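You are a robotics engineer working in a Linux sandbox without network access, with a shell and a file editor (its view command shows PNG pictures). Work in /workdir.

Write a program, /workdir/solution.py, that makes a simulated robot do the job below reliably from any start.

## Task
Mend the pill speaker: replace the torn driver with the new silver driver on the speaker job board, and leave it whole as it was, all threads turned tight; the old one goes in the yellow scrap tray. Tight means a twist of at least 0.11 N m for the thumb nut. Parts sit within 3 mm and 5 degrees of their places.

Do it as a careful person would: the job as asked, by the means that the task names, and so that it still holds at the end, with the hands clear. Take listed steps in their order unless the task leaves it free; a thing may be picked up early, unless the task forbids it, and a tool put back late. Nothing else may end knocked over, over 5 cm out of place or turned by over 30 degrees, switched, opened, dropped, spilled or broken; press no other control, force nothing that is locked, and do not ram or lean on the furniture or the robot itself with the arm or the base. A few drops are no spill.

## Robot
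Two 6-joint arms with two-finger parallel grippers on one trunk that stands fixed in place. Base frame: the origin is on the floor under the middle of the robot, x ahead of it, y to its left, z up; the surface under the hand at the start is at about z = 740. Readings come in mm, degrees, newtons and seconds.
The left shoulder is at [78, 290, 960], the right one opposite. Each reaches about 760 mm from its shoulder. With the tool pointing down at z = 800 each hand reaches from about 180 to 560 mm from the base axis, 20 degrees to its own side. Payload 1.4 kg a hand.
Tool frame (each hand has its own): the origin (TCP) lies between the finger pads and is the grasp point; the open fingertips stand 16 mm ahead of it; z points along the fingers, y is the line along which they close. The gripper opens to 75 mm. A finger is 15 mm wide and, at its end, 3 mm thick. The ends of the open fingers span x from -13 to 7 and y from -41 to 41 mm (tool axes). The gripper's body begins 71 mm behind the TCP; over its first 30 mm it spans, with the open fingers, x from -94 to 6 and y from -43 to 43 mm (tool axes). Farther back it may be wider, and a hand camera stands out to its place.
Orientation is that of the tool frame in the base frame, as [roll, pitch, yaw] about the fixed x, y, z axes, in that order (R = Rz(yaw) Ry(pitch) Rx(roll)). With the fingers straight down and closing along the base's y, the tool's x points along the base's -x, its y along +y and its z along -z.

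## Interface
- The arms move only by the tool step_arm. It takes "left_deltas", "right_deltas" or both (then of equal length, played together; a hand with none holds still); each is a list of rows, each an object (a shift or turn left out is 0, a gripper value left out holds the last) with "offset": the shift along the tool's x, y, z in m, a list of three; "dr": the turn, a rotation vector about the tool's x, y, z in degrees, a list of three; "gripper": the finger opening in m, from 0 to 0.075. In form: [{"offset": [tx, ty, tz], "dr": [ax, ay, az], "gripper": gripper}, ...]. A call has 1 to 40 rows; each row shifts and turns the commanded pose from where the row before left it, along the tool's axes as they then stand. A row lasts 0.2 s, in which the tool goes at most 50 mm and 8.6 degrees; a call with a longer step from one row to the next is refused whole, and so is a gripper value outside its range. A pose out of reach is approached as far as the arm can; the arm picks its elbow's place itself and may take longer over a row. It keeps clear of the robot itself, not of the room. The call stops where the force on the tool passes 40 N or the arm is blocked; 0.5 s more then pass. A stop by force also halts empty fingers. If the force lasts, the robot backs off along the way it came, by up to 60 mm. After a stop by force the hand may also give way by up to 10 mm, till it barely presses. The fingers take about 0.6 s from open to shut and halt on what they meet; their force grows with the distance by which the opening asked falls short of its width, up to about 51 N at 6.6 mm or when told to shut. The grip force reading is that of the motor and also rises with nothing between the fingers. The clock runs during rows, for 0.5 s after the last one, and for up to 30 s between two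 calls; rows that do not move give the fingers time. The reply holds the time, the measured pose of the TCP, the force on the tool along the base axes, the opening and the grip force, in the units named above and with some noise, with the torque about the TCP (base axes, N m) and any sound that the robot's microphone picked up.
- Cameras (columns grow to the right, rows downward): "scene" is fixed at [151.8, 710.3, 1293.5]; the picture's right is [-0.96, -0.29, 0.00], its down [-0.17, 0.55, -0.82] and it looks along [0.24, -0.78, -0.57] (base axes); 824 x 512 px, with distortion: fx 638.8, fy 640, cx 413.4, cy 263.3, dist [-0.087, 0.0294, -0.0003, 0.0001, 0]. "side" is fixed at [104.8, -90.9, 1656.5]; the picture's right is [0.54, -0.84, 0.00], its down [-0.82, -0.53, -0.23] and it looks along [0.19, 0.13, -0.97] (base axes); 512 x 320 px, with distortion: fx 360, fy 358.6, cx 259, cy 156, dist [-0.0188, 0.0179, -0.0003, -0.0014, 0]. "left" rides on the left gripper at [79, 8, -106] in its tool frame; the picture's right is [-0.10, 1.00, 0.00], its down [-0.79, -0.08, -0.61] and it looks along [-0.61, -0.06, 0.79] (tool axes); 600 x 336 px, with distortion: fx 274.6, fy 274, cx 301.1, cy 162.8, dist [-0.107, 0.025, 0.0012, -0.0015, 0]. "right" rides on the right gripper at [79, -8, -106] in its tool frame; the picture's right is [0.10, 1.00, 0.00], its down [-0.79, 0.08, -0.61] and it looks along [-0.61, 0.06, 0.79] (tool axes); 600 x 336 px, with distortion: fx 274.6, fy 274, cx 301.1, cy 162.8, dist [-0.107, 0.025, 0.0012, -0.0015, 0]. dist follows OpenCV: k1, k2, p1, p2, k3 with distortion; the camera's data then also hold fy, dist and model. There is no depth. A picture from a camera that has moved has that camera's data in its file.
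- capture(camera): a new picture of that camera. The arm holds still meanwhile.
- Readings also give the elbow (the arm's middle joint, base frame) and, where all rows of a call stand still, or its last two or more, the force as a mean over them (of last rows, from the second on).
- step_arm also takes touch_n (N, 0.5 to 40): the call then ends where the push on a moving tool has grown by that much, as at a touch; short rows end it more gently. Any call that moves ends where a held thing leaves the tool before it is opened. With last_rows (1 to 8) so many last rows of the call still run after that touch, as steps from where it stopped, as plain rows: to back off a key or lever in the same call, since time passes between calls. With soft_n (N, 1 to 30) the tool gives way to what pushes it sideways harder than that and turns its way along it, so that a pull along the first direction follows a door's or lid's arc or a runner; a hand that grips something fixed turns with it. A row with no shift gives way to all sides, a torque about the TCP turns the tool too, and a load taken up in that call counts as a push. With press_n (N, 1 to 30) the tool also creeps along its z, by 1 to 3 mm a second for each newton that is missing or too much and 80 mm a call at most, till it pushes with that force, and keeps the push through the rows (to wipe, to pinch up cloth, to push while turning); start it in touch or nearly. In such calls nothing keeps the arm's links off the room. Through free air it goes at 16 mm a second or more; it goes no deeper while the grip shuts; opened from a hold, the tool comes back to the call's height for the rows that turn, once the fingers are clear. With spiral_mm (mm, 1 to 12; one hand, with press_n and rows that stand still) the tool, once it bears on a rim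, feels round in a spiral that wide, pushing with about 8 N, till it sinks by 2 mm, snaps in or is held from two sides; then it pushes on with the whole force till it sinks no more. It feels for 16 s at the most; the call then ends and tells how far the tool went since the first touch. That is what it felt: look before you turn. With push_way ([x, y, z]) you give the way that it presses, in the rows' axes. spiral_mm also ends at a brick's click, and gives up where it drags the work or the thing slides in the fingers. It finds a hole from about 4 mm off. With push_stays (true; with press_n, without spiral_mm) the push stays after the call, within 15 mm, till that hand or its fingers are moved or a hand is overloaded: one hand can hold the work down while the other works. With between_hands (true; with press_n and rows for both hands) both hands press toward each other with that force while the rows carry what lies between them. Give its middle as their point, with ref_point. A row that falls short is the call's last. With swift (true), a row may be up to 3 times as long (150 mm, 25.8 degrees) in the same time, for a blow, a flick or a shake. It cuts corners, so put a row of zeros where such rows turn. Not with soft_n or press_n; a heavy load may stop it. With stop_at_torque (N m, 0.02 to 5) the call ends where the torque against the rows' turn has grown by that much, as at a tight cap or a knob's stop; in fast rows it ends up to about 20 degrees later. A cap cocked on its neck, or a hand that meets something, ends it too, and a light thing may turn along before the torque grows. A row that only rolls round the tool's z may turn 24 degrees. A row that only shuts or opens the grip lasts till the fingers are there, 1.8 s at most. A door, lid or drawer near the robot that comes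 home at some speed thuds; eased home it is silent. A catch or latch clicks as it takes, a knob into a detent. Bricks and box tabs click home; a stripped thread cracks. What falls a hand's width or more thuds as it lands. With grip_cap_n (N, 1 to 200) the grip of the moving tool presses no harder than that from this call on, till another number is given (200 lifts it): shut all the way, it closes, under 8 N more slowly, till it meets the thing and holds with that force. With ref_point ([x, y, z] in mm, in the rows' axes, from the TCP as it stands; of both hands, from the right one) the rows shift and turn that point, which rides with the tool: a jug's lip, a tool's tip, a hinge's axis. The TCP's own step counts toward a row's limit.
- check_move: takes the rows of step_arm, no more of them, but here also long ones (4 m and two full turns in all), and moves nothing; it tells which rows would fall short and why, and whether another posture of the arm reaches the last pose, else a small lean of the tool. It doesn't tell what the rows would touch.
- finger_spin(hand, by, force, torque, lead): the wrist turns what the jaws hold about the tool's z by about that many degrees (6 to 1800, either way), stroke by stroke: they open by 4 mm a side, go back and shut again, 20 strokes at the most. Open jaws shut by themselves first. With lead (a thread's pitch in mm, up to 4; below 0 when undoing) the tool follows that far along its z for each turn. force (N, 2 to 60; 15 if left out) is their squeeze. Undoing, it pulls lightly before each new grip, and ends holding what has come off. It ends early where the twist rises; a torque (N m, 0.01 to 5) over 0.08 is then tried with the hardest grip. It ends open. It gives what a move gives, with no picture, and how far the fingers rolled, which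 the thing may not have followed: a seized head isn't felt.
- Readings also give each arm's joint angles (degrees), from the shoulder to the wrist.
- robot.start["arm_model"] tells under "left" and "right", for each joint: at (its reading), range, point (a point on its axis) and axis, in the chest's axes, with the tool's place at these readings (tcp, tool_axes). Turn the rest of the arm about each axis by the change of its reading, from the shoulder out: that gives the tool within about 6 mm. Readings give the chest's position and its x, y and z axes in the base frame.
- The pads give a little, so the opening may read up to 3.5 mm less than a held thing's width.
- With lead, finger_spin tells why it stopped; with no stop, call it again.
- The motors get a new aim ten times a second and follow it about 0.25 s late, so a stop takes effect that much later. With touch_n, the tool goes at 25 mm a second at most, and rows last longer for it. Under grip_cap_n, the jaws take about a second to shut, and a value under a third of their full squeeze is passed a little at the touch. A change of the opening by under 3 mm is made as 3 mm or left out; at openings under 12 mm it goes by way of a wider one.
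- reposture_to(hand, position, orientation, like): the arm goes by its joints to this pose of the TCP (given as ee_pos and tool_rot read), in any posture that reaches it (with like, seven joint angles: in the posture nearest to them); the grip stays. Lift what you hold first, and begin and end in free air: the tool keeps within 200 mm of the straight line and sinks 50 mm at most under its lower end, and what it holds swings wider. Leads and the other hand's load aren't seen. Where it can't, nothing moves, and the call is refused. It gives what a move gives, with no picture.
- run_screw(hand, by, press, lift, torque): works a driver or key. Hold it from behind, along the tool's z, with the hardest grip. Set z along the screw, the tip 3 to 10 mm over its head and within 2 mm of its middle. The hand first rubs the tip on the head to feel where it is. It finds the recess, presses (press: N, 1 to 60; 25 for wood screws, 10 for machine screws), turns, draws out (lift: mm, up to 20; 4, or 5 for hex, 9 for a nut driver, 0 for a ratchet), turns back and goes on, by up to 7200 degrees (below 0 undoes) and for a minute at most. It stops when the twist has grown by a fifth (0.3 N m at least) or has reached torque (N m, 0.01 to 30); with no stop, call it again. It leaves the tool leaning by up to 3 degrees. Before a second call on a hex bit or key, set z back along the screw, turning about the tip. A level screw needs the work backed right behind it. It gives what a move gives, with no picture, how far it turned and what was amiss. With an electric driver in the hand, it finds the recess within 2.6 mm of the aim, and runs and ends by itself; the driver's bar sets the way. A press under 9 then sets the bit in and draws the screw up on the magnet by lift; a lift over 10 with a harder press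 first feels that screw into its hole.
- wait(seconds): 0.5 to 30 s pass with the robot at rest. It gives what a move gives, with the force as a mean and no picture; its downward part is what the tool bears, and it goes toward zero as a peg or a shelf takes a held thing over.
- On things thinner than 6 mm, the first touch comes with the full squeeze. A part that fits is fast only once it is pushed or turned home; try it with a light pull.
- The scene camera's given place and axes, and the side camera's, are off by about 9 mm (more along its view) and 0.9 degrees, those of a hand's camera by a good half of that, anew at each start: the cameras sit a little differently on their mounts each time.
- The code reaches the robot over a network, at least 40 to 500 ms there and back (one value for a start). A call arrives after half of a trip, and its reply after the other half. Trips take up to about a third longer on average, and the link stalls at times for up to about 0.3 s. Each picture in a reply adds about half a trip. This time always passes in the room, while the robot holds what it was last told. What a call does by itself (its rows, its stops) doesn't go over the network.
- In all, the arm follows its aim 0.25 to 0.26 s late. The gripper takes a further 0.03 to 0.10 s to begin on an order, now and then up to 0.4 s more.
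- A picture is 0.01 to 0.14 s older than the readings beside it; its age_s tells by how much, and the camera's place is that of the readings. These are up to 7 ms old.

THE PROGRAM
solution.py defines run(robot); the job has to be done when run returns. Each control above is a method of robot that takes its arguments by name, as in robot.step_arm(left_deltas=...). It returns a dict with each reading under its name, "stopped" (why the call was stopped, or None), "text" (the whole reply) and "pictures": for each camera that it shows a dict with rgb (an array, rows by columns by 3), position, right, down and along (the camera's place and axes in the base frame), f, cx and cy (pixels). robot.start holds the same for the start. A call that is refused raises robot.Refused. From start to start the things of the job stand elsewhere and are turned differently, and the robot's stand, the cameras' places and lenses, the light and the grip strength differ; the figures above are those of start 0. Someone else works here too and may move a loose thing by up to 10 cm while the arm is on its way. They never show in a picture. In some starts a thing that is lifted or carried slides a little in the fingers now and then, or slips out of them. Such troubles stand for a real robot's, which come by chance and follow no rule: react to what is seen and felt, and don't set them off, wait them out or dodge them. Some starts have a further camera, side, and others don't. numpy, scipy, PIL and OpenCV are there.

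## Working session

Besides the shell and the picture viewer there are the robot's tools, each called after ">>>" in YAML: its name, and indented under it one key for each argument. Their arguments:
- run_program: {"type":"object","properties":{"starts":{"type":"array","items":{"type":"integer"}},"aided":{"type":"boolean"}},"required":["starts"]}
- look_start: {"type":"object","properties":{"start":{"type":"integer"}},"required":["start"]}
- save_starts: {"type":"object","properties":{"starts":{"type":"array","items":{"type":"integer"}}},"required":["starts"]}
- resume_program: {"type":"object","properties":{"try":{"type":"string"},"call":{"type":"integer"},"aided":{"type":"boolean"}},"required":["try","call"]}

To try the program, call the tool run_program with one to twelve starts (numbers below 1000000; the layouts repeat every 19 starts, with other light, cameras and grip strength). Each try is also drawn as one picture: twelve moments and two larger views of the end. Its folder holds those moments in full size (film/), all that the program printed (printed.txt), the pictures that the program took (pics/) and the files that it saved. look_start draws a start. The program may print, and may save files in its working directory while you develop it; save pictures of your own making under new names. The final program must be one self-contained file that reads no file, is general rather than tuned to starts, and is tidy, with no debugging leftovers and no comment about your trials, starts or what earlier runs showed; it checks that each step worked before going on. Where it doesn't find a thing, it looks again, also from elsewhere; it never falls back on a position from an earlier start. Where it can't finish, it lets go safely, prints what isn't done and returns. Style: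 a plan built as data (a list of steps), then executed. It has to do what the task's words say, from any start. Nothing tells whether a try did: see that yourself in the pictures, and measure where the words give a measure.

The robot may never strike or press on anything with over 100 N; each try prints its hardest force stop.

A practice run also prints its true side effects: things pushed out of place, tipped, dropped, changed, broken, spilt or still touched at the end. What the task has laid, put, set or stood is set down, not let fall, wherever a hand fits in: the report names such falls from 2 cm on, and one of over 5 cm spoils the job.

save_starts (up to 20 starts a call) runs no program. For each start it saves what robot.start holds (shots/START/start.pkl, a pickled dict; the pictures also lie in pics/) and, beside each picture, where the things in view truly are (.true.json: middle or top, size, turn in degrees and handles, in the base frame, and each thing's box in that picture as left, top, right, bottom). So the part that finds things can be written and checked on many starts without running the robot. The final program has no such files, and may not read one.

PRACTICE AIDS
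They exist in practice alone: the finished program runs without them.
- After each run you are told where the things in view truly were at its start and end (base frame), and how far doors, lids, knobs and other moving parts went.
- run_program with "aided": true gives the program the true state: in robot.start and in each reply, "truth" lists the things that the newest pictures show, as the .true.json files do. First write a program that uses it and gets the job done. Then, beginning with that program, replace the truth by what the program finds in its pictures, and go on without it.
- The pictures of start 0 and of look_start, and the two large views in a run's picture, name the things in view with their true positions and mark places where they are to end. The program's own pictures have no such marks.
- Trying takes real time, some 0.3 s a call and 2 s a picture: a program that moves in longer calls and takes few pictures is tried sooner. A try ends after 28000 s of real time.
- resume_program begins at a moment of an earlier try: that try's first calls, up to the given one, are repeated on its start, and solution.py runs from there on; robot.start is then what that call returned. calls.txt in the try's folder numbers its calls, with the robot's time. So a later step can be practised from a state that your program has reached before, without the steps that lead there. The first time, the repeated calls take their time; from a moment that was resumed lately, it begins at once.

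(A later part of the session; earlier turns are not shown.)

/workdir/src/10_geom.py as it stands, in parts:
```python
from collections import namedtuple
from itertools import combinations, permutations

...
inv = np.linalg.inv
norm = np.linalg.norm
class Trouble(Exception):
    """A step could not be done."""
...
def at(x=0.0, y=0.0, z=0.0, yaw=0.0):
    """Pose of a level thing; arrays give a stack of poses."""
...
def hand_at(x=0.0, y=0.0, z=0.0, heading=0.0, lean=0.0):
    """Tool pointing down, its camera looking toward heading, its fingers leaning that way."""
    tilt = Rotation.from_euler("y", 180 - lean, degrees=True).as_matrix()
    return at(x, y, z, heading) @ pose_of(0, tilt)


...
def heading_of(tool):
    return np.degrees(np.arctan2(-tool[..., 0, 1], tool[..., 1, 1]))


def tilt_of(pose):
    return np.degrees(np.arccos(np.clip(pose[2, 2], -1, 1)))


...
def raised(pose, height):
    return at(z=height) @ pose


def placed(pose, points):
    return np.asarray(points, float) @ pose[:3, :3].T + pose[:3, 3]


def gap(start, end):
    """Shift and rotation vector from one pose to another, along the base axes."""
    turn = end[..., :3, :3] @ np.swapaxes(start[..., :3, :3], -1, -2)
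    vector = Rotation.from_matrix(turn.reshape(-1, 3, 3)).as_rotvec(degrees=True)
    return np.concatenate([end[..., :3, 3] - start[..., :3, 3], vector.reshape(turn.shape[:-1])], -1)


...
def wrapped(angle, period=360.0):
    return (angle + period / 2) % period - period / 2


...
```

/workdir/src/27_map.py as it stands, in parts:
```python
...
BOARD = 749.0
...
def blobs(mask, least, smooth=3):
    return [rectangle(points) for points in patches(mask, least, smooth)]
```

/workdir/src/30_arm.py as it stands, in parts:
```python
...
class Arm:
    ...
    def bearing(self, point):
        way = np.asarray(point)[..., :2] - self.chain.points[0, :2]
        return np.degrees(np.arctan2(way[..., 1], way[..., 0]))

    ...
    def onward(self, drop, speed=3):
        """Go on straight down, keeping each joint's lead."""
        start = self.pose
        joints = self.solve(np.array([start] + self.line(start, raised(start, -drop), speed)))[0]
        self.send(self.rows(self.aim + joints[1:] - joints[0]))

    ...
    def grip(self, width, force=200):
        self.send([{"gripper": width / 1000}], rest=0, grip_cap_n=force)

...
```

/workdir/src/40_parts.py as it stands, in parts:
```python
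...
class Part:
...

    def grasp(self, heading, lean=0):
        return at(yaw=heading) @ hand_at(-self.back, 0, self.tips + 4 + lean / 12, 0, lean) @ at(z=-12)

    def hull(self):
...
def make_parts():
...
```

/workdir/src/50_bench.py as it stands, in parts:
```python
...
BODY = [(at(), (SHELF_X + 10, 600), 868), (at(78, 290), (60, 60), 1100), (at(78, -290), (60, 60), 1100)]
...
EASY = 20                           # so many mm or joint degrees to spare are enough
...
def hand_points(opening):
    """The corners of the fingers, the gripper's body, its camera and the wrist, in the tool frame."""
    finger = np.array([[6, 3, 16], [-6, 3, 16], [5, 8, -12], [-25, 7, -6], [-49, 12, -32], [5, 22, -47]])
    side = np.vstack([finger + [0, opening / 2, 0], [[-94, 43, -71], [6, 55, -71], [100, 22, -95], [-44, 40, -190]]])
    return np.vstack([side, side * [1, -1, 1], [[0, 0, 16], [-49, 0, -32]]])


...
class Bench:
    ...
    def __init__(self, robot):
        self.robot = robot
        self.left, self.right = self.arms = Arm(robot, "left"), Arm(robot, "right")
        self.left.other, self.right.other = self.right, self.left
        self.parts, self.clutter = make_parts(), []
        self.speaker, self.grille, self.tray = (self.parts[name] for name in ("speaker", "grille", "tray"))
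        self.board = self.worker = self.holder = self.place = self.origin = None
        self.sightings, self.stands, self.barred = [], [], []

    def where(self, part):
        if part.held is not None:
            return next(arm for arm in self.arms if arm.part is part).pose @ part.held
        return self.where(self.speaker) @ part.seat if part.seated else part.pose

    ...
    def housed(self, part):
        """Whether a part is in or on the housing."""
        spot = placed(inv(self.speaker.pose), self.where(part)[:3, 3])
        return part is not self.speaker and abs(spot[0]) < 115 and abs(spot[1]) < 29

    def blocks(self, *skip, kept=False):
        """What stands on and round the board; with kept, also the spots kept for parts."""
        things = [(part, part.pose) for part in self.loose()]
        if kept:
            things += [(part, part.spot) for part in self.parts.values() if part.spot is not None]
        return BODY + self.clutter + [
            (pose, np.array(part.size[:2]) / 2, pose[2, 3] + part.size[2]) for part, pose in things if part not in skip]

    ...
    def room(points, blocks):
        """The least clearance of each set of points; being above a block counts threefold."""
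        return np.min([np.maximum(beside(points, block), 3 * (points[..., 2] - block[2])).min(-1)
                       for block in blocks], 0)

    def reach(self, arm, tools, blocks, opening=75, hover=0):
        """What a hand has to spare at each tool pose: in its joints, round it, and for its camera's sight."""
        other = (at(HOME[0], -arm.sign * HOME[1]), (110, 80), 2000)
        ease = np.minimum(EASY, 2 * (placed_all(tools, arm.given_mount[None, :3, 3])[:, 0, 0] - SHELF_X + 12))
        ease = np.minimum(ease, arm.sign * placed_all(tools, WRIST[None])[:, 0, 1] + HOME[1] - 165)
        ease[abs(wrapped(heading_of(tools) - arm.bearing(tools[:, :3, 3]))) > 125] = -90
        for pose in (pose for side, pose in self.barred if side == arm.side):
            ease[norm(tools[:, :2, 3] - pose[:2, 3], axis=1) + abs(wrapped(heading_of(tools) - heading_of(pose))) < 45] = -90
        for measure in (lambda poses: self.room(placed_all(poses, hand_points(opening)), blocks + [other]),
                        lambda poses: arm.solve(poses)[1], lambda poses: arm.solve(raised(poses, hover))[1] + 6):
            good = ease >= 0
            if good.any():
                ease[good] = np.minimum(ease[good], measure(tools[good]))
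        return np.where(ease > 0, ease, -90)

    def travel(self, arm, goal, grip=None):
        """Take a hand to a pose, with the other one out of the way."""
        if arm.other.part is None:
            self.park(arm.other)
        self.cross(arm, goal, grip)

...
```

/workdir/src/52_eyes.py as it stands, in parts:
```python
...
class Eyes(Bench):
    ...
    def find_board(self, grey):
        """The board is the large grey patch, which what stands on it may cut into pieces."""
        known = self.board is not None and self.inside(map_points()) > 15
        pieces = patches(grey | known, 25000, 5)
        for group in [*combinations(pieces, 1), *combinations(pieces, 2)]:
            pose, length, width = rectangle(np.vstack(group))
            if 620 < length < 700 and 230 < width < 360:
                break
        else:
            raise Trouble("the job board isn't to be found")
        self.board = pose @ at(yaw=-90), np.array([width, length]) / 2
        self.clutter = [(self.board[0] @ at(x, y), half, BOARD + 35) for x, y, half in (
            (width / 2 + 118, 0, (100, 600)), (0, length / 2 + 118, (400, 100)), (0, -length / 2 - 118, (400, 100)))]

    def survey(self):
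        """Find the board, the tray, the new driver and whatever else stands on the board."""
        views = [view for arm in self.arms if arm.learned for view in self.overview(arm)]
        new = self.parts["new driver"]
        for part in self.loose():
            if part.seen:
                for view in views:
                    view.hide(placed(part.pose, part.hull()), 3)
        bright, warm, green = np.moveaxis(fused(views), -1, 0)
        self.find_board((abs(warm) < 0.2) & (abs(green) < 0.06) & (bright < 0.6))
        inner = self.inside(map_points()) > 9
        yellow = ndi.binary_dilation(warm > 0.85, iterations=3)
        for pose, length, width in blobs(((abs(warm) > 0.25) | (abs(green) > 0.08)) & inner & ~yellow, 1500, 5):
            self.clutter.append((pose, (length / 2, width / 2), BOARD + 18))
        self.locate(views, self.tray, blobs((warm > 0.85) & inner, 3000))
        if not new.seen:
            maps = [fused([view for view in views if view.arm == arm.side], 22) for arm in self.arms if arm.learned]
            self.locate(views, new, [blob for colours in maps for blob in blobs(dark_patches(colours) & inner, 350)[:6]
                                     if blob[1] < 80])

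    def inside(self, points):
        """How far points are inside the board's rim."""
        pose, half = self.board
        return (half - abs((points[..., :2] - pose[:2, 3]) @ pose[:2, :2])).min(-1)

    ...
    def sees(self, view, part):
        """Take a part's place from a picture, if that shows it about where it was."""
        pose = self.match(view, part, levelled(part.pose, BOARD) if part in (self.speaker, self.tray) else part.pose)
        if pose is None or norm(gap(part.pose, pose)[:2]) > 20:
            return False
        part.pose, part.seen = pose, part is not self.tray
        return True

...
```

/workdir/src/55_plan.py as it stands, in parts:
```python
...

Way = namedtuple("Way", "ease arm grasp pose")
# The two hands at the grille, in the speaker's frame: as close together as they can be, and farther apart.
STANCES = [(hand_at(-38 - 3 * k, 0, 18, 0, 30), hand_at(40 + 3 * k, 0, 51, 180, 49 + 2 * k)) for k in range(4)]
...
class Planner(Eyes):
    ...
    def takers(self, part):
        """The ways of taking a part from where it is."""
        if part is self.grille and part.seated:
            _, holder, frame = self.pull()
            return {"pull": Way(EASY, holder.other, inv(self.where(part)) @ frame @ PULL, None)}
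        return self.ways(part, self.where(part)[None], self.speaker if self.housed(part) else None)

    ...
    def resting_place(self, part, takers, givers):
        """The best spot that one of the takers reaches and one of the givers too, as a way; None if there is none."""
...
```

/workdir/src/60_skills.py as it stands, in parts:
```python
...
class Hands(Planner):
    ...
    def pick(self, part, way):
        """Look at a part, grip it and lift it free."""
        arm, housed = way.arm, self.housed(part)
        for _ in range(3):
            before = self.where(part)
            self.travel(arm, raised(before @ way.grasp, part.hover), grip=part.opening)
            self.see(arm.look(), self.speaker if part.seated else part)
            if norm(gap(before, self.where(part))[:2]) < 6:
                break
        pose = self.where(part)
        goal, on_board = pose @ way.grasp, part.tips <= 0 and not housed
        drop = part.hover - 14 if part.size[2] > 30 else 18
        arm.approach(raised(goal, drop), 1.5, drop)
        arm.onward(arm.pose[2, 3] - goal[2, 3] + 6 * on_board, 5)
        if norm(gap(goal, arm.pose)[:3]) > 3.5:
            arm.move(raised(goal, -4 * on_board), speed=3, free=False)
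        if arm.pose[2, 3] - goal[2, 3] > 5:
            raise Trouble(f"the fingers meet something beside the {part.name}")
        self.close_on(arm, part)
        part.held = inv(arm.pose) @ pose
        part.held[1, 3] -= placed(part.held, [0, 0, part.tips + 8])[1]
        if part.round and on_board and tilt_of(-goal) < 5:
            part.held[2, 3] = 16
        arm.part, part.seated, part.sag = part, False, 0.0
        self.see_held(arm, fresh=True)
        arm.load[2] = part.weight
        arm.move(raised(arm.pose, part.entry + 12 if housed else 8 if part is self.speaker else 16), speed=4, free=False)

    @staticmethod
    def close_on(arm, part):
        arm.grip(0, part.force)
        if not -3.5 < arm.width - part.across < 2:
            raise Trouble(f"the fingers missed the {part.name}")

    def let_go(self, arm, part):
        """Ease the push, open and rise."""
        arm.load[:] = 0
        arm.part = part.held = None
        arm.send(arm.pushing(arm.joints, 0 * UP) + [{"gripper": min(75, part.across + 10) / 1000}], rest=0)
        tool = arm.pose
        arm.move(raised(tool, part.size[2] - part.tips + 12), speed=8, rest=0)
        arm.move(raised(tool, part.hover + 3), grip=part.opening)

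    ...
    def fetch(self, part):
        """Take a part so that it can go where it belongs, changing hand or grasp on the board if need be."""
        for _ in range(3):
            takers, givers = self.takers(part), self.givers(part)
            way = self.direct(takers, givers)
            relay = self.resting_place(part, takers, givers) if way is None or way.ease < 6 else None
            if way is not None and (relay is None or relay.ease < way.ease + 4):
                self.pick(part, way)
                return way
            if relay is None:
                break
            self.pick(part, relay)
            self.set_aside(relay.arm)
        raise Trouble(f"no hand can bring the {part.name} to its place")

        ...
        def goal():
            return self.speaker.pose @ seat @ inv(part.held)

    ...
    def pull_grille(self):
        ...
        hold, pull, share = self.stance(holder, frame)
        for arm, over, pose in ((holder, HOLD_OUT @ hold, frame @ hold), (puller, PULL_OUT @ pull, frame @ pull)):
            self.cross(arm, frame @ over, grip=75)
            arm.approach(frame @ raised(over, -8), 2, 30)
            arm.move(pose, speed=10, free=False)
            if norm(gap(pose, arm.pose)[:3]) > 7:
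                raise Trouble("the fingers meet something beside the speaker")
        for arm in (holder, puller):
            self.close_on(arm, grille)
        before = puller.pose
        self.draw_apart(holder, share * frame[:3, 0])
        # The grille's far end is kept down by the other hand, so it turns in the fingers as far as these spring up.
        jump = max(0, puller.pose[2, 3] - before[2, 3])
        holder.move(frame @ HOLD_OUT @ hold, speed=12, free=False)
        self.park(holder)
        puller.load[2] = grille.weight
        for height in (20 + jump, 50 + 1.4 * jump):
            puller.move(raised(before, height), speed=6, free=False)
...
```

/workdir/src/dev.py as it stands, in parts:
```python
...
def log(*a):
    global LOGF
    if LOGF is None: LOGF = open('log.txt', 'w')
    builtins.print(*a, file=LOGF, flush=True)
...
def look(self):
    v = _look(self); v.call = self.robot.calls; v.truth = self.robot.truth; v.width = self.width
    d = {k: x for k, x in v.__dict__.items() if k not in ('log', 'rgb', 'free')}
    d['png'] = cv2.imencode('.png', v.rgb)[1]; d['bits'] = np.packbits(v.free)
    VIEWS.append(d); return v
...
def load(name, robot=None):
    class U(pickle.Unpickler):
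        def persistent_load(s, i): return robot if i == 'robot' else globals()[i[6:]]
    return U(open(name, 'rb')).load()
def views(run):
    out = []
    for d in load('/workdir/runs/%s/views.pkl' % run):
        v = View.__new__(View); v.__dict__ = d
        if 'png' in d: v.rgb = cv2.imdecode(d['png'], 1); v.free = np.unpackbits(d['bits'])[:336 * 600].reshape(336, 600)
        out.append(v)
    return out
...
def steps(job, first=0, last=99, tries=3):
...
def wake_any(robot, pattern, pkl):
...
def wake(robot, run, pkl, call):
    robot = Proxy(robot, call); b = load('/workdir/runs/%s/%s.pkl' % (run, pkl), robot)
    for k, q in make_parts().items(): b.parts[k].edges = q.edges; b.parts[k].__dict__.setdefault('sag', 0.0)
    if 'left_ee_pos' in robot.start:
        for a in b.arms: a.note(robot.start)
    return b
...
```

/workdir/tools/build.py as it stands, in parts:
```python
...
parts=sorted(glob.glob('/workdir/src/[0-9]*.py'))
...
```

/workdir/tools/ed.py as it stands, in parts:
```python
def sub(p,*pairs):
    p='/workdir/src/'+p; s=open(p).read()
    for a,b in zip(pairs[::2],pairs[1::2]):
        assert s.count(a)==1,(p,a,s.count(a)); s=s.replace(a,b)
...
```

View /workdir/tmp/a.png

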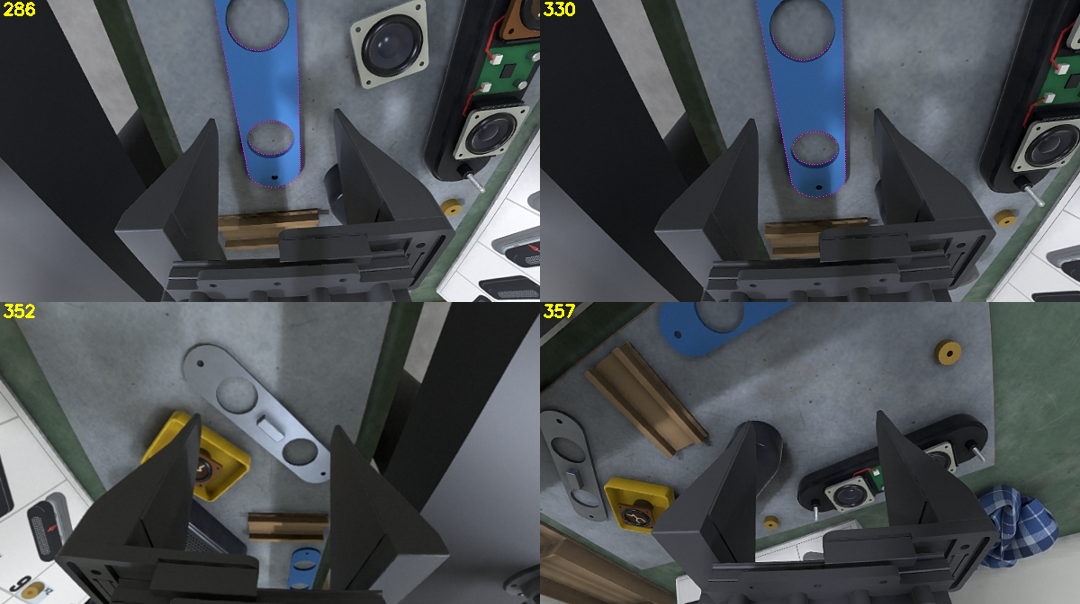

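```bash
cd /workdir && cat tools/ld.py; cat tools/t30.py | head -30; for r in 045_start12 ; do grep -n "TROUBLE" runs/$r/log.txt | cut -c1-160; done; python - <<'EOF'
import os, glob; os.chdir('/workdir')
exec(open('tools/ld.py').read())
# jumps of loose things between successive sightings
for f in sorted(glob.glob('runs/0[345]*_start*/log.txt')):
    txt=open(f).read()
    import re
    for m in re.finditer(r"TROUBLE (the [a-z ]+ isn't where it was|the fingers missed[a-z ]+|.*left the tool|the [a-z ]+ has moved in the fingers)", txt): print(f.split('/')[1], m[1][:70])
EOF
```

```text
import glob
for f in sorted(glob.glob('/workdir/src/[0-9]*.py'))+['/workdir/src/dev.py']: exec(compile(open(f).read(),f,'exec'))
np.set_printoptions(precision=2)
def sheet(ims,cols,name='tmp/a.png',scale=1):
    ims=[cv2.resize(np.ascontiguousarray(i),None,fx=scale,fy=scale,interpolation=cv2.INTER_CUBIC if scale>1 else cv2.INTER_AREA) for i in ims]
    while len(ims)%cols: ims.append(ims[0]*0)
    cv2.imwrite(name,np.vstack([np.hstack(ims[i:i+cols]) for i in range(0,len(ims),cols)])[...,::-1])
def lab(v,mask=False):
    im=v.rgb.copy()
    if mask: im[v.free==0]//=2; im[v.free==0,0]+=60
    cv2.putText(im,str(v.call),(3,16),0,.6,(255,255,0),2); return im
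__name__='x'
exec(open('tools/t24.py').read())
out={}
for s in map(int,sys.argv[2:]):
    b=setup(s); t=time.time()
    place=b.choose_place()
    out[s]=dict(start=b.speaker.pose,place=place,worker=b.worker.side,holder=b.holder.side)
    print(s,'%.0fs'%(time.time()-t),b.speaker.pose[:2,3],'->',place[:2,3],'%.0f'%yaw_of(place),b.worker.side,b.holder.side,[ '%.0f'%norm(place[:2,3]-a.chain.points[0,:2]) for a in b.arms],flush=True)
pickle.dump(out,open('tmp/places%s.pkl'%sys.argv[1],'wb'))
235:   TROUBLE the first nut isn't where it was  @ screw:1805/start_nut:1790/fetch:1559/pick:1480/see:1211
033_start0 the speaker isn't where it was
033_start0 the fingers missed the new driver  
033_start0 the fingers missed the new driver  
033_start11 the fingers missed the new driver  
033_start11 the fingers missed the new driver  
033_start18 the speaker isn't where it was
033_start5 the grille has moved in the fingers
033_start5 the grille has moved in the fingers
042_start3 the right arm stopped in row 8 (right hand): the held thing left the t
042_start3 the fingers missed the torn driver  
042_start3 the torn driver isn't where it was
045_start12 the first nut isn't where it was
045_start8 the right arm stopped in row 9 (right hand): the held thing left the t
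045_start8 the speaker isn't where it was
045_start9 the left arm stopped in row 6 (left hand): the held thing left the too
055_start14 the fingers missed the gasket  
055_start18 the new driver isn't where it was
```

```bash
cd /workdir && python - <<'EOF'
import os, glob; os.chdir('/workdir')
exec(open('tools/ld.py').read())
for run,name in (('045_start12','nut'),('055_start18','silver'),):
    last={}
    for v in views(run):
        ts=[t for t in v.truth if name in t['name']]
        for t in ts:
            key=t['name']+str(t.get('id',''))
            c=np.array(t['centre'])
            if c[2]<765 and not any(norm(c-o)<3 for o in last.setdefault(key,[])): last[key].append(c); print(run,v.call,t['name'],c,t['yaw'])
EOF
grep -n -B3 -A12 "left the t" runs/045_start8/log.txt | cut -c1-170 | head -40; cat > tools/t31.py <<'EOF'
exec(open('tools/ld.py').read())
import sys
rng=np.random.default_rng(0)
tot={}
for run in sys.argv[1:]:
    b=load('runs/%s/s10.pkl'%run,None)
    for q in b.parts.values(): q.__dict__.setdefault('sag',0.)
    out=[]
    for name in ('grille','gasket','plate','new driver','first nut'):
        part=b.parts[name]; home=part.pose; n=bad=0
        givers=b.givers(part)
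        while n<25:
            a=rng.uniform(0,2*np.pi); r=rng.uniform(30,100)
            pose=at(r*np.cos(a),r*np.sin(a))@home
            spine,rad=part.spine(); pts=placed(pose,spine)
            if b.inside(pose[:3,3])<0 or b.room(pts,[k for k in b.blocks(part) if k[2]<800 and k[1][0]<100 or 100<k[1][0]<116 and k[1][1]<40])<rad*0.8: n+=0.02; continue
            part.pose=pose; n+=1
            if not b.takers(part): bad+=1
        part.pose=home; out.append('%s %d'%(name,bad)); tot[name]=tot.get(name,0)+bad
    print(run,*out,flush=True)
print(tot, 25*len(sys.argv[1:]))
EOF
python tools/t31.py 055_start{1,10,14,15,17,18} 045_start{6,7,8,9,12}
```

```text
045_start12 207 thumb nut [507. 261. 754.] 84.0
045_start12 256 thumb nut [ 342. -120.  754.] 38.0
045_start12 466 thumb nut [507. 282. 754.] 81.0
045_start12 468 thumb nut [506. 328. 754.] 78.0
055_start18 2 silver driver [435. 400. 762.] 168.0
055_start18 372 silver driver [393. 443. 762.] 169.0
257-      c538 r first nut  [366.   -1.8 797.8] 88.4 d [ 1.2 -0.6 -0.   0.   0.   0. ] ag 0.91
258-      c541 r first nut  [366.3  -1.  797.3] 88.4 d [0.3 0.9 0.  0.  0.  0. ] ag 0.79
259-      c544 r first nut  [367.3  -0.3 796.8] 88.4 d [ 1.1  0.6 -0.   0.   0.   0. ] ag 0.93
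260:   ! 545 step_arm stopped in row 9 (right hand): the held thing left the tool; the commanded pose is now the measured one ['stopped in row 9 (right hand): the held th
261:   TROUBLE the right arm stopped in row 9 (right hand): the held thing left the tool  @ put_in:1889/screw:1809/stroke:1729/send:2060/send:659
262-  regroup c545 t1110
263-  search c549 t1114 speaker
264-    -> True cpu 0.6 [361.4 -94.3 749.1] 85
265-  search c551 t1116 grille
266-      c554 l grille  [386.9  86.2 749.1] 135.0 d [-0.7  1.9  0.1  0.2  0.3  0.2] ag 0.00
267-    -> True cpu 0.2 [386.9  86.2 749.1] 135
268-  search c554 t1122 torn driver
269-    -> True cpu 0.5 [ 253.4 -120.5  749.7] -37
270-  survey c557 t1129
271-  reallot c579 t1160
272-    -> 20 cpu 0.0
273-  screw c579 t1160 first nut
055_start1 grille 3 gasket 14 plate 0 new driver 3 first nut 3
055_start10 grille 0 gasket 4 plate 1 new driver 2 first nut 3
055_start14 grille 0 gasket 19 plate 6 new driver 0 first nut 5
055_start15 grille 9 gasket 4 plate 1 new driver 0 first nut 0
055_start17 grille 5 gasket 13 plate 1 new driver 3 first nut 5
055_start18 grille 1 gasket 13 plate 3 new driver 0 first nut 4
045_start6 grille 1 gasket 4 plate 2 new driver 3 first nut 0
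045_start7 grille 0 gasket 20 plate 0 new driver 16 first nut 2
045_start8 grille 1 gasket 17 plate 0 new driver 0 first nut 12
045_start9 grille 0 gasket 10 plate 0 new driver 1 first nut 7
045_start12 grille 6 gasket 3 plate 0 new driver 10 first nut 8
{'grille': 26, 'gasket': 121, 'plate': 14, 'new driver': 38, 'first nut': 49} 275
```

```bash
cd /workdir && cat > tools/t32.py <<'EOF'
exec(open('tools/ld.py').read())
import sys, collections
rng=np.random.default_rng(0)
res=collections.defaultdict(list)
def fam(part,heads,leans,offs,tips=None):
    tips=part.tips if tips is None else tips
    return np.array([at(o)@at(yaw=h)@hand_at(0,0,tips+4+abs(l)/12,0,l)@at(z=-12) for o in offs for h in heads for l in leans])
L0,L1=(0,15,28),(-25,-12,0,15,28,42)
for run in sys.argv[1:]:
    b=load('runs/%s/s10.pkl'%run,None)
    for q in b.parts.values(): q.__dict__.setdefault('sag',0.)
    for name in ('grille','gasket','plate','new driver','first nut'):
        part=b.parts[name]; home=part.pose; n=0
        while n<25:
            a=rng.uniform(0,2*np.pi); r=rng.uniform(40,90)
            pose=at(r*np.cos(a),r*np.sin(a))@home
            spine,rad=part.spine(); pts=placed(pose,spine)
            if b.inside(pose[:3,3])<0 or b.room(pts,[k for k in b.blocks(part) if k[2]<800 and k[1][0]<100 or 100<k[1][0]<116 and k[1][1]<40])<rad*0.8: n+=0.02; continue
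            part.pose=pose; n+=1
            blocks=b.blocks(part); inner=[k for k in blocks if max(k[1])<350 or k[2]>800]
            def ok(G,opening,bl=blocks): return any(b.reach(arm,pose@G,bl,opening,part.hover).max()>0 for arm in b.arms)
            H=part.headings; offs=(0,-35,35,-70,70) if name in('grille','gasket') else (0,)
            r=dict(base=ok(fam(part,H,L0,(0,)),part.opening), lean=ok(fam(part,H,L1,(0,)),part.opening))
            H2=range(0,360,20) if part.round else H
            r['offs']=ok(fam(part,H2,L1,offs),part.opening)
            r['narrow']=ok(fam(part,H2,L1,offs),part.across+12)
            r['norim']=ok(fam(part,H2,L1,offs),part.across+12,inner)
            alt=ok(fam(part,(90,270),L1,(0,)),72) if name=='gasket' else ok(fam(part,(0,180),L1,(0,-35,35),-0.5),62) if name=='plate' else False
            r['alt+base']=alt or r['base']; r['alt+narrow']=alt or r['narrow']; r['all']=alt or r['norim']
            res[name].append(list(r.values())); keys=list(r)
        part.pose=home
print(keys)
for k,v in res.items(): print(k,(100-100*np.mean(v,0)).round())
EOF
time python tools/t32.py 055_start{1,10,14,15,17,18} 045_start{6,7,8,9,12}
```

```text
['base', 'lean', 'offs', 'narrow', 'norim', 'alt+base', 'alt+narrow', 'all']
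grille [18. 16.  6.  6.  0. 18.  6.  0.]
gasket [53. 46. 16. 15. 12. 14.  3.  3.]
plate [11.  1.  1.  1.  0.  3.  1.  0.]
new driver [15. 10. 10.  8.  3. 15.  8.  3.]
first nut [18. 10.  4.  2.  2. 18.  2.  2.]
real	1m11.628s
user	1m10.998s
sys	0m0.070s
```

```bash
cd /workdir && sed -n 1,200p src/25_fit.py; sed -n 60,130p src/10_geom.py
```

```text
# ---------------------------------------------------------------- fitting shapes to pictures

def disc(radius, z, x=0.0, y=0.0):
    angles = np.linspace(0, 2 * np.pi, 32, endpoint=False) + np.pi / 32
    return np.c_[x + radius * np.cos(angles), y + radius * np.sin(angles), np.full(32, float(z))]


def slab(length, width, radius, z):
    """A level rectangle with rounded corners."""
    points = disc(radius, z)
    points[:, :2] += np.sign(points[:, :2]) * [length / 2 - radius, width / 2 - radius]
    return points


class Edge:
    """The outline of a convex solid, and the colour that rises on the way out of it (None: any change).

    With side 1 or -1, only the part that faces the camera or faces away from it shows."""

    def __init__(self, solid, colour=None, side=0):
        self.solid, self.colour, self.side = solid, colour, side


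def outline(view, pose, edge):
    """Points about 3 pixels apart on an edge, their pixels and the outward normals."""
    solid = edge.solid
    local = placed(inv(view.pose) @ pose, solid)
    flat = local[:, :2] / np.maximum(local[:, 2:], 5) * view.lens[0, 0]
    order = cv2.convexHull(flat.astype(np.float32), returnPoints=False)[:, 0]
    order = np.r_[order, order[0]]
    run = np.r_[0, np.cumsum(norm(np.diff(flat[order], axis=0), axis=1))]
    stops = np.linspace(0, run[-1], int(np.clip(run[-1] / 3, 10, 200)), endpoint=False)
    points, ahead = (np.array([np.interp(stops + step, run, column) for column in solid[order].T]).T
                     for step in (0, 0.3))
    pixels = view.pixels(placed(pose, points))
    along = view.pixels(placed(pose, ahead)) - pixels
    normals = along[:, ::-1] * [1, -1] / (norm(along, axis=1)[:, None] + 1e-9)
    facing = ((view.pixels(placed(pose, points - [0, 0, 1])) - pixels) * normals).sum(1)
    keep = facing * edge.side >= 0.3 * abs(edge.side)
    return points[keep], pixels[keep], normals[keep]


def seek_shape(view, guess, edges, span, swing, allowed=None):
    """The pose, up to span mm and swing degrees from a guess, that has most of its edges on the picture's."""
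    step = 0.6 if span < 20 else 1.5
    plane = guess @ at(z=max(np.median(edge.solid[:, 2]) for edge in edges))
    spots, ways, colours = [], [], []
    for edge in edges:
        _, pixels, normals = outline(view, guess, edge)
        keep = view.shows(pixels) | (span >= 20)
        if keep.sum() > 1:
            pixels, normals = pixels[keep][::2], normals[keep][::2]
            spots.append(view.on_plane(pixels, plane) @ [1, 1j])
            along = view.on_plane(pixels + normals[:, ::-1] * [-0.2, 0.2], plane) @ [1, 1j] - spots[-1]
            ways.append(np.angle(along * 1j))
            colours += [edge.colour] * len(pixels)
    if not spots:
        return guess, 0.0
    spots, ways = np.concatenate(spots) / step, np.concatenate(ways)
    rim, half = int(abs(spots).max()) + 2, int(span / step)
    flat, shown = view.from_above(plane, (rim + half) * step, (rim + half) * step, step)
    slope = [ndi.gaussian_filter(flat, (1.2, 1.2, 0), order=order) * 1.2 for order in ((1, 0, 0), (0, 1, 0))]
    shown, strengths, best = ndi.binary_erosion(shown, iterations=3), {}, (guess, -1.0)

    def strength(colour, way):
        if (id(colour), way) not in strengths:
            cos, sin = np.cos(way * np.pi / 12), np.sin(way * np.pi / 12)
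            across, along = slope[0] * cos + slope[1] * sin, slope[1] * cos - slope[0] * sin
            across, along = (norm(part, axis=2) / 3 ** 0.5 if colour is None else part @ colour
                             for part in (across, along))
            rise = np.maximum(across - abs(along), 0)
            strengths[id(colour), way] = np.where(shown, rise / (rise + 0.04), 0.12).astype(np.float32)
        return strengths[id(colour), way]

    turns = int(np.radians(swing) * rim / 1.5)
    for turn in np.radians(swing) * np.arange(-turns, turns + 1) / max(turns, 1):
        score = np.zeros((2 * half + 1, 2 * half + 1), np.float32)
        for spot, way, colour in zip(spots * np.exp(1j * turn), np.round((ways + turn) * 12 / np.pi) % 24, colours):
            i, j = rim + round(spot.real), rim + round(spot.imag)
            score += strength(colour, way)[i:i + 2 * half + 1, j:j + 2 * half + 1]
        if allowed is not None:
            score *= allowed
        i, j = np.unravel_index(score.argmax(), score.shape)
        if score[i, j] / len(spots) > best[1]:
            best = guess @ at((i - half) * step, (j - half) * step, 0, np.degrees(turn)), score[i, j] / len(spots)
    return best


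def fit_shape(view, start, edges, spread, reach=3):
    """Move a pose till the edges lie on the picture's own; returns it and the share of edges that agree.

    spread tells how far the pose may be off along and about its own axes."""
    state, pose, agree = np.zeros(6 + len(edges)), start, 0.0

    def moved(values):
        return start @ nudged(np.eye(4), values[:6] * spread)

    for reach in [size for size in (12, 8, 5, 3, 2, 1.5, 1.5) if size <= reach]:
        slopes, misses, total = [], [], 0
        poses = [moved(state[:6] + step) for step in 0.01 * np.eye(6)]
        for k, edge in enumerate(edges):
            points, pixels, normals = outline(view, pose, edge)
            if not len(points):
                continue
            swell = 0.4 * np.eye(len(edges))[k]
            pixels = pixels + normals * (swell @ state[6:])
            offset, height = rises(view, edge.colour, pixels, normals, reach)
            shown = view.shows(pixels)
            good = shown & (height > 0.015) & view.shows(pixels + normals * offset[:, None])
            before = view.pixels(placed(pose, points[good]))
            shifts = [((view.pixels(placed(other, points[good])) - before) * normals[good]).sum(1) / 0.01
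                      for other in poses]
            slopes.append(np.c_[np.array(shifts).T, np.tile(swell, (good.sum(), 1))])
            misses.append(offset[good])
            total += shown.sum()
        slope, miss = np.vstack(slopes), np.concatenate(misses)
        if len(miss) < 10:
            return pose, 0.0
        step = 0 * state
        for scale in np.geomspace(reach, max(0.7, reach / 5), 5):
            weight = min(1, 100 / len(miss)) / max(1, reach / 4) / (1 + ((miss - slope @ step) / scale) ** 2) ** 2
            step = np.linalg.solve(slope.T * weight @ slope + np.eye(len(state)), slope.T @ (weight * miss) - state)
        state = state + step
        pose, agree = moved(state), (abs(miss - slope @ step) < 0.8).sum() / max(total, 25)
    return pose, agree
def levelled(pose, z):
    return at(pose[0, 3], pose[1, 3], z, yaw_of(pose))


def raised(pose, height):
    return at(z=height) @ pose


def placed(pose, points):
    return np.asarray(points, float) @ pose[:3, :3].T + pose[:3, 3]


def gap(start, end):
    """Shift and rotation vector from one pose to another, along the base axes."""
    turn = end[..., :3, :3] @ np.swapaxes(start[..., :3, :3], -1, -2)
    vector = Rotation.from_matrix(turn.reshape(-1, 3, 3)).as_rotvec(degrees=True)
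    return np.concatenate([end[..., :3, 3] - start[..., :3, 3], vector.reshape(turn.shape[:-1])], -1)


def nudged(pose, step):
    """The pose moved by a step as gap gives it."""
    turn = Rotation.from_rotvec(step[3:], degrees=True).as_matrix()
    return pose_of(pose[:3, 3] + step[:3], turn @ pose[:3, :3])


def wrapped(angle, period=360.0):
    return (angle + period / 2) % period - period / 2


class Chain:
    """The six moving joints of an arm, as the robot's own model gives them."""
    USED = [0, 1, 3, 4, 5, 6]

    def __init__(self, model, chest):
        self.zero = np.array(model["at"])[self.USED]
        self.low, self.high = np.array(model["range"])[self.USED].T
        self.points = placed(chest, model["point"])[self.USED]
        axes = np.array(model["axis"])[self.USED] @ chest[:3, :3].T
        self.axes = axes / norm(axes, axis=1)[:, None]
        self.tool = chest @ pose_of(model["tcp"], Rotation.from_matrix(np.array(model["tool_axes"]).T).as_matrix())
        self.twists = np.zeros((6, 4, 4))
        for twist, axis, point in zip(self.twists, self.axes, self.points):
            twist[:3, :3], twist[:3, 3] = np.cross(np.eye(3), axis), np.cross(point, axis)

    def forward(self, joints):
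        """Tool pose and its change per degree of each joint; joints may be a stack."""
        angles = np.radians(joints - self.zero)[..., None, None]
        pose, axes, points = np.broadcast_to(np.eye(4), angles.shape[:-3] + (4, 4)), [], []
        for k, twist in enumerate(self.twists):
            axes.append(pose[..., :3, :3] @ self.axes[k])
            points.append(pose[..., :3, :3] @ self.points[k] + pose[..., :3, 3])
            angle = angles[..., k, :, :]
            pose = pose @ (np.eye(4) + np.sin(angle) * twist + (1 - np.cos(angle)) * (twist @ twist))
        pose = pose @ self.tool
        axes, points = np.stack(axes, -2), np.stack(points, -2)
        shifts = np.radians(np.cross(axes, pose[..., None, :3, 3] - points))
        return pose, np.swapaxes(np.concatenate([shifts, axes], -1), -1, -2)

    def inverse(self, goal, joints, rounds=12):
        """Joints for a pose, found from the given ones on, and how far they miss it."""
        weight = np.array([1, 1, 1, 3, 3, 3.0])
        joints = np.broadcast_to(joints, goal.shape[:-2] + (6,)).astype(float)
        for _ in range(rounds):
            pose, slope = self.forward(joints)
            miss, slope = gap(pose, goal) * weight, slope * weight[:, None]
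            if abs(miss).max() < 1e-3:
                break
            back = np.swapaxes(slope, -1, -2)
            step = np.linalg.solve(back @ slope + 0.003 * np.eye(6), back @ miss[..., None])[..., 0]
            joints = joints + step / np.maximum(1, abs(step).max(-1, keepdims=True) / 25)
        return joints, norm(miss, axis=-1)
```

```bash
cd /workdir && cat > tmp/e.py <<'EOF'
exec(open('tools/ed.py').read())
sub('40_parts.py',
'''    def grasp(self, heading, lean=0):
        return at(yaw=heading) @ hand_at(-self.back, 0, self.tips + 4 + lean / 12, 0, lean) @ at(z=-12)
''',
'''    def grasp(self, heading, lean=0, along=0):
        return at(along, yaw=heading) @ hand_at(-self.back, 0, self.tips + 4 + abs(lean) / 12, 0, lean) @ at(z=-12)

    def handles(self):
        """All that it can be gripped by at need: the heading, the place along it, and the width there."""
        if self.round:
            return [(heading, 0, self.across) for heading in range(0, 360, 24)]
        places = (0, 35, -35, 70, -70) if self.headings == (0, 180) else (0,)
        bridge = [(90, 0, 58), (270, 0, 58)] if self.name == "gasket" else []
        return [(heading, along, self.across) for heading in self.headings for along in places] + bridge
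''')
sub('50_bench.py',
'''        self.parts, self.clutter = make_parts(), []
''', '''        self.parts, self.clutter, self.surroundings = make_parts(), [], []
''',
'''    def blocks(self, *skip, kept=False):
        """What stands on and round the board; with kept, also the spots kept for parts."""
''', '''    def blocks(self, *skip, kept=False, unseen=True):
        """What stands on the board; with kept, also the spots kept for parts; with unseen, what may stand round it."""
''',
'''        return BODY + self.clutter + [
''', '''        return BODY + self.clutter + self.surroundings * unseen + [
''',
'''        ease[abs(wrapped(heading_of(tools) - arm.bearing(tools[:, :3, 3]))) > 125] = -90
''', '''        ease[abs(wrapped(heading_of(tools) - arm.bearing(tools[:, :3, 3]))) > 125] = -90
        ease[(hand_points(opening) @ tools[:, 2, :3].T).min(0) + tools[:, 2, 3] < BOARD - 3] = -90
''')
sub('52_eyes.py',
'''        self.clutter = [(self.board[0] @ at(x, y), half, BOARD + 35) for x, y, half in (''',
'''        self.surroundings = [(self.board[0] @ at(x, y), half, BOARD + 35) for x, y, half in (''',
'''        for pose, length, width in blobs(((abs(warm) > 0.25) | (abs(green) > 0.08)) & inner & ~yellow, 1500, 5):
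            self.clutter.append((pose, (length / 2, width / 2), BOARD + 18))
''', '''        self.clutter = [(pose, (length / 2, width / 2), BOARD + 18) for pose, length, width
                        in blobs(((abs(warm) > 0.25) | (abs(green) > 0.08)) & inner & ~yellow, 1500, 5)]
''')
sub('55_plan.py',
'''Way = namedtuple("Way", "ease arm grasp pose")
''', '''Way = namedtuple("Way", "ease arm grasp pose jaws", defaults=[None])     # jaws: width and opening, if not as usual
''',
'''    @staticmethod
    def direct(takers, givers):''',
'''    def last_resort(self, part, givers):
        """A way of taking a part that lies badly, by any handle, leaning more and closer to things; or None."""
        blocks, leans = self.blocks(part, self.housed(part) and self.speaker, unseen=False), np.arange(-24, 37, 12)
        found = []
        for arm, (heading, along, across) in product(self.arms, part.handles()):
            grasps = np.array([part.grasp(heading, lean, along) for lean in leans])
            tools = self.where(part) @ grasps
            eases = self.reach(arm, tools, blocks, across + 13, part.hover)
            eases -= (abs(along) + abs(leans) + 200 * abs(tools[:, 2, 1])) / 15
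            found.append(Way(eases.max(), arm, grasps[eases.argmax()], None, (across, across + 13)))
        return next((way for way in sorted(found, key=lambda way: -way.ease) if way.ease > -30
                     and self.resting_place(part, {"odd": way._replace(ease=EASY)}, givers)), None)

    @staticmethod
    def direct(takers, givers):''')
sub('10_geom.py', 'import combinations, permutations', 'import combinations, permutations, product')
sub('60_skills.py',
'''        arm, housed = way.arm, self.housed(part)
        for _ in range(3):
            before = self.where(part)
            self.travel(arm, raised(before @ way.grasp, part.hover), grip=part.opening)
''', '''        arm, housed, (across, opening) = way.arm, self.housed(part), way.jaws or (part.across, part.opening)
        for _ in range(3):
            before = self.where(part)
            self.travel(arm, raised(before @ way.grasp, part.hover), grip=opening)
''',
'''        arm.onward(arm.pose[2, 3] - goal[2, 3] + 6 * on_board, 5)
''', '''        if not (part.seated or self.sees(arm.look(), part) and norm(gap(pose, part.pose)[:2]) < 6):
            raise Trouble(f"the {part.name} isn't between the fingers")
        arm.onward(arm.pose[2, 3] - goal[2, 3] + 6 * on_board, 5)
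''',
'''        self.close_on(arm, part)
        part.held = inv(arm.pose) @ pose
''', '''        self.close_on(arm, part, across)
        part.held = inv(arm.pose) @ pose
''',
'''    def close_on(arm, part):
        arm.grip(0, part.force)
        if not -3.5 < arm.width - part.across < 2:
''', '''    def close_on(arm, part, across):
        arm.grip(0, part.force)
        if not -3.5 < arm.width - across < 2:
''',
'''            self.close_on(arm, grille)
''', '''            self.close_on(arm, grille, grille.across)
''',
'''min(75, part.across + 10) / 1000''', '''min(75, arm.width + 11) / 1000''',
'''            takers, givers = self.takers(part), self.givers(part)
            way = self.direct(takers, givers)
''', '''            takers, givers = self.takers(part) if tilt_of(self.where(part)) < 8 else {}, self.givers(part)
            way = self.direct(takers, givers)
''',
'''            if relay is None:
                break
''', '''            relay = relay or self.last_resort(part, givers)
            if relay is None:
                break
''')
sub('dev.py', '''    for k, q in make_parts().items():''', '''    if not hasattr(b, 'surroundings'): b.surroundings, b.clutter = b.clutter[:3], b.clutter[3:]
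    for k, q in make_parts().items():''')
EOF
python tmp/e.py; cat > exp/e31.py <<'EOF'
def run(robot):
    b = wake_any(robot, '055*', 's04')
    steps(b, 4, 5, tries=2)
EOF
cat > exp/e32.py <<'EOF'
def run(robot):
    b = wake_any(robot, '055*', 's12')
    steps(b, 12, 14, tries=3)
EOF
python tools/build.py exp/e31.py
```

```text
(no output)
```

>>> resume_program:
  try: "055_start13"
  call: 134
  aided: true

```text
start 13: the program ran to its end; ended at 489 s after 102 calls; force stops 0; side effects: pill grille is still touched; picture: runs/060_start13/film.png
truly, at the start (base frame, mm): pill speaker housing middle [408.0, 75.0, 776.0], turned -95.0 degrees; silver driver middle [417.0, 285.0, 762.0], turned 111.0 degrees; pill speaker grille middle [408.0, 75.0, 790.0], turned -95.0 degrees; yellow scrap tray top [287.0, -31.0, 753.0], turned -94.0 degrees; scrap tray middle [287.0, -31.0, 759.0], turned 86.0 degrees; speaker job board middle [309.0, 88.0, 744.0], turned -91.0 degrees; parts rest middle [214.0, 90.0, 756.0], turned -91.0 degrees; solder reel middle [181.0, -290.0, 754.0], turned -85.0 degrees; speaker leaflet middle [628.0, 60.0, 873.0], turned -90.0 degrees; solder reel middle [181.0, -376.0, 754.0], turned -94.0 degrees; wooden caddy middle [421.0, -380.0, 762.0], turned -90.0 degrees; flux tin middle [181.0, -460.0, 755.0], turned -90.0 degrees
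truly, at the end (base frame, mm): pill speaker housing middle [395.0, 60.0, 776.0], turned -105.0 degrees; silver driver middle [417.0, 285.0, 762.0], turned 111.0 degrees; driver gasket middle [395.0, 60.0, 787.0], turned -105.0 degrees; clamp plate middle [395.0, 60.0, 796.0], turned -105.0 degrees; thumb nut middle [419.0, 150.0, 799.0], turned -105.0 degrees; thumb nut middle [371.0, -29.0, 799.0], turned -105.0 degrees; pill speaker grille middle [407.0, 92.0, 872.0], turned -106.0 degrees; torn driver middle [408.0, 107.0, 775.0], turned -105.0 degrees; yellow scrap tray top [287.0, -31.0, 753.0], turned -94.0 degrees; speaker job board middle [309.0, 88.0, 744.0], turned -91.0 degrees; scrap tray middle [287.0, -31.0, 759.0], turned 86.0 degrees; parts rest middle [214.0, 90.0, 756.0], turned -91.0 degrees; speaker leaflet middle [628.0, 60.0, 873.0], turned -90.0 degrees; blue cloth middle [597.0, 434.0, 762.0], its own corners [[616.0, 372.0, 741.0], [536.0, 342.0, 758.0], [568.0, 497.0, 741.0], [738.0, 389.0, 760.0]], 19% lying open; solder reel middle [181.0, -290.0, 754.0], turned -85.0 degrees; wooden caddy middle [421.0, -380.0, 762.0], turned -90.0 degrees
woke 055_start13 134 0.7
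    trouble: the housing comes up with the grille
    trouble: there is no room for the grille
FAILED at 4 pull the grille off call 236
```

>>> resume_program:
  try: "055_start16"
  call: 118
  aided: true

```text
start 16: the program ran to its end; ended at 357 s after 81 calls; force stops 0; side effects: none; picture: runs/061_start16/film.png
truly, at the start (base frame, mm): pill speaker housing middle [273.0, 263.0, 776.0], turned -83.0 degrees; silver driver middle [367.0, 139.0, 762.0], turned -5.0 degrees; pill speaker grille middle [273.0, 263.0, 790.0], turned -83.0 degrees; yellow scrap tray top [412.0, -80.0, 753.0], turned 53.0 degrees; parts rest middle [246.0, 87.0, 756.0], turned -89.0 degrees; speaker job board middle [341.0, 88.0, 744.0], turned -89.0 degrees; scrap tray middle [412.0, -80.0, 759.0], turned -127.0 degrees; solder reel middle [231.0, -290.0, 754.0], turned -85.0 degrees; speaker leaflet middle [653.0, 75.0, 873.0], turned -90.0 degrees
truly, at the end (base frame, mm): pill speaker housing middle [290.0, 247.0, 776.0], turned -90.0 degrees; silver driver middle [367.0, 139.0, 762.0], turned -5.0 degrees; silver driver middle [290.0, 199.0, 775.0], turned -90.0 degrees; driver gasket middle [290.0, 247.0, 787.0], turned -90.0 degrees; clamp plate middle [290.0, 247.0, 796.0], turned -90.0 degrees; thumb nut middle [290.0, 340.0, 799.0], turned -90.0 degrees; thumb nut middle [291.0, 154.0, 799.0], turned -90.0 degrees; pill speaker grille middle [466.0, 247.0, 768.0], turned -91.0 degrees; torn driver middle [290.0, 295.0, 775.0], turned -90.0 degrees; yellow scrap tray top [412.0, -80.0, 753.0], turned 53.0 degrees; parts rest middle [246.0, 87.0, 756.0], turned -89.0 degrees; scrap tray middle [412.0, -80.0, 759.0], turned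 -127.0 degrees; speaker job board middle [341.0, 88.0, 744.0], turned -89.0 degrees; solder reel middle [231.0, -290.0, 754.0], turned -85.0 degrees; speaker leaflet middle [653.0, 75.0, 873.0], turned -90.0 degrees; solder reel middle [231.0, -376.0, 754.0], turned -94.0 degrees
woke 055_start16 118 0.1
    trouble: the grille isn't where it was
DONE call 199 t 356.4
```

>>> resume_program:
  try: "055_start18"
  call: 132
  aided: true

```text
start 18: the program ran to its end; ended at 382 s after 40 calls; force stops 0; side effects: none; picture: runs/062_start18/film.png
truly, at the start (base frame, mm): pill speaker housing middle [422.0, 134.0, 776.0], turned -74.0 degrees; silver driver middle [435.0, 400.0, 762.0], turned 168.0 degrees; pill speaker grille middle [422.0, 134.0, 790.0], turned -74.0 degrees; yellow scrap tray top [378.0, -88.0, 753.0], turned 90.0 degrees; speaker job board middle [318.0, 147.0, 744.0], turned -90.0 degrees; scrap tray middle [378.0, -88.0, 759.0], turned -90.0 degrees; parts rest middle [223.0, 147.0, 756.0], turned -90.0 degrees; solder reel middle [181.0, -240.0, 754.0], turned -85.0 degrees; speaker leaflet middle [623.0, 139.0, 873.0], turned -90.0 degrees; solder reel middle [181.0, -326.0, 754.0], turned -94.0 degrees; wooden caddy middle [421.0, -330.0, 762.0], turned -90.0 degrees; blue cloth middle [597.0, 484.0, 762.0], its own corners [[616.0, 422.0, 741.0], [535.0, 392.0, 758.0], [568.0, 547.0, 741.0], [738.0, 439.0, 760.0]], 19% lying open
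truly, at the end (base frame, mm): pill speaker housing middle [431.0, 165.0, 776.0], turned -89.0 degrees; silver driver middle [435.0, 400.0, 762.0], turned 168.0 degrees; silver driver middle [431.0, 117.0, 775.0], turned -89.0 degrees; driver gasket middle [431.0, 165.0, 787.0], turned -89.0 degrees; clamp plate middle [431.0, 165.0, 796.0], turned -89.0 degrees; thumb nut middle [430.0, 258.0, 799.0], turned -89.0 degrees; thumb nut middle [432.0, 72.0, 799.0], turned -89.0 degrees; pill speaker grille middle [327.0, 193.0, 768.0], turned -90.0 degrees; torn driver middle [430.0, 213.0, 775.0], turned -89.0 degrees; yellow scrap tray top [378.0, -88.0, 753.0], turned 90.0 degrees; speaker job board middle [318.0, 147.0, 744.0], turned -90.0 degrees; parts rest middle [223.0, 147.0, 756.0], turned -90.0 degrees; solder reel middle [181.0, -326.0, 754.0], turned -94.0 degrees; solder reel middle [181.0, -240.0, 754.0], turned -85.0 degrees; flux tin middle [181.0, -410.0, 755.0], turned -90.0 degrees; wooden caddy middle [421.0, -330.0, 762.0], turned -90.0 degrees
woke 055_start18 132 0.6
DONE call 172 t 381.7
```

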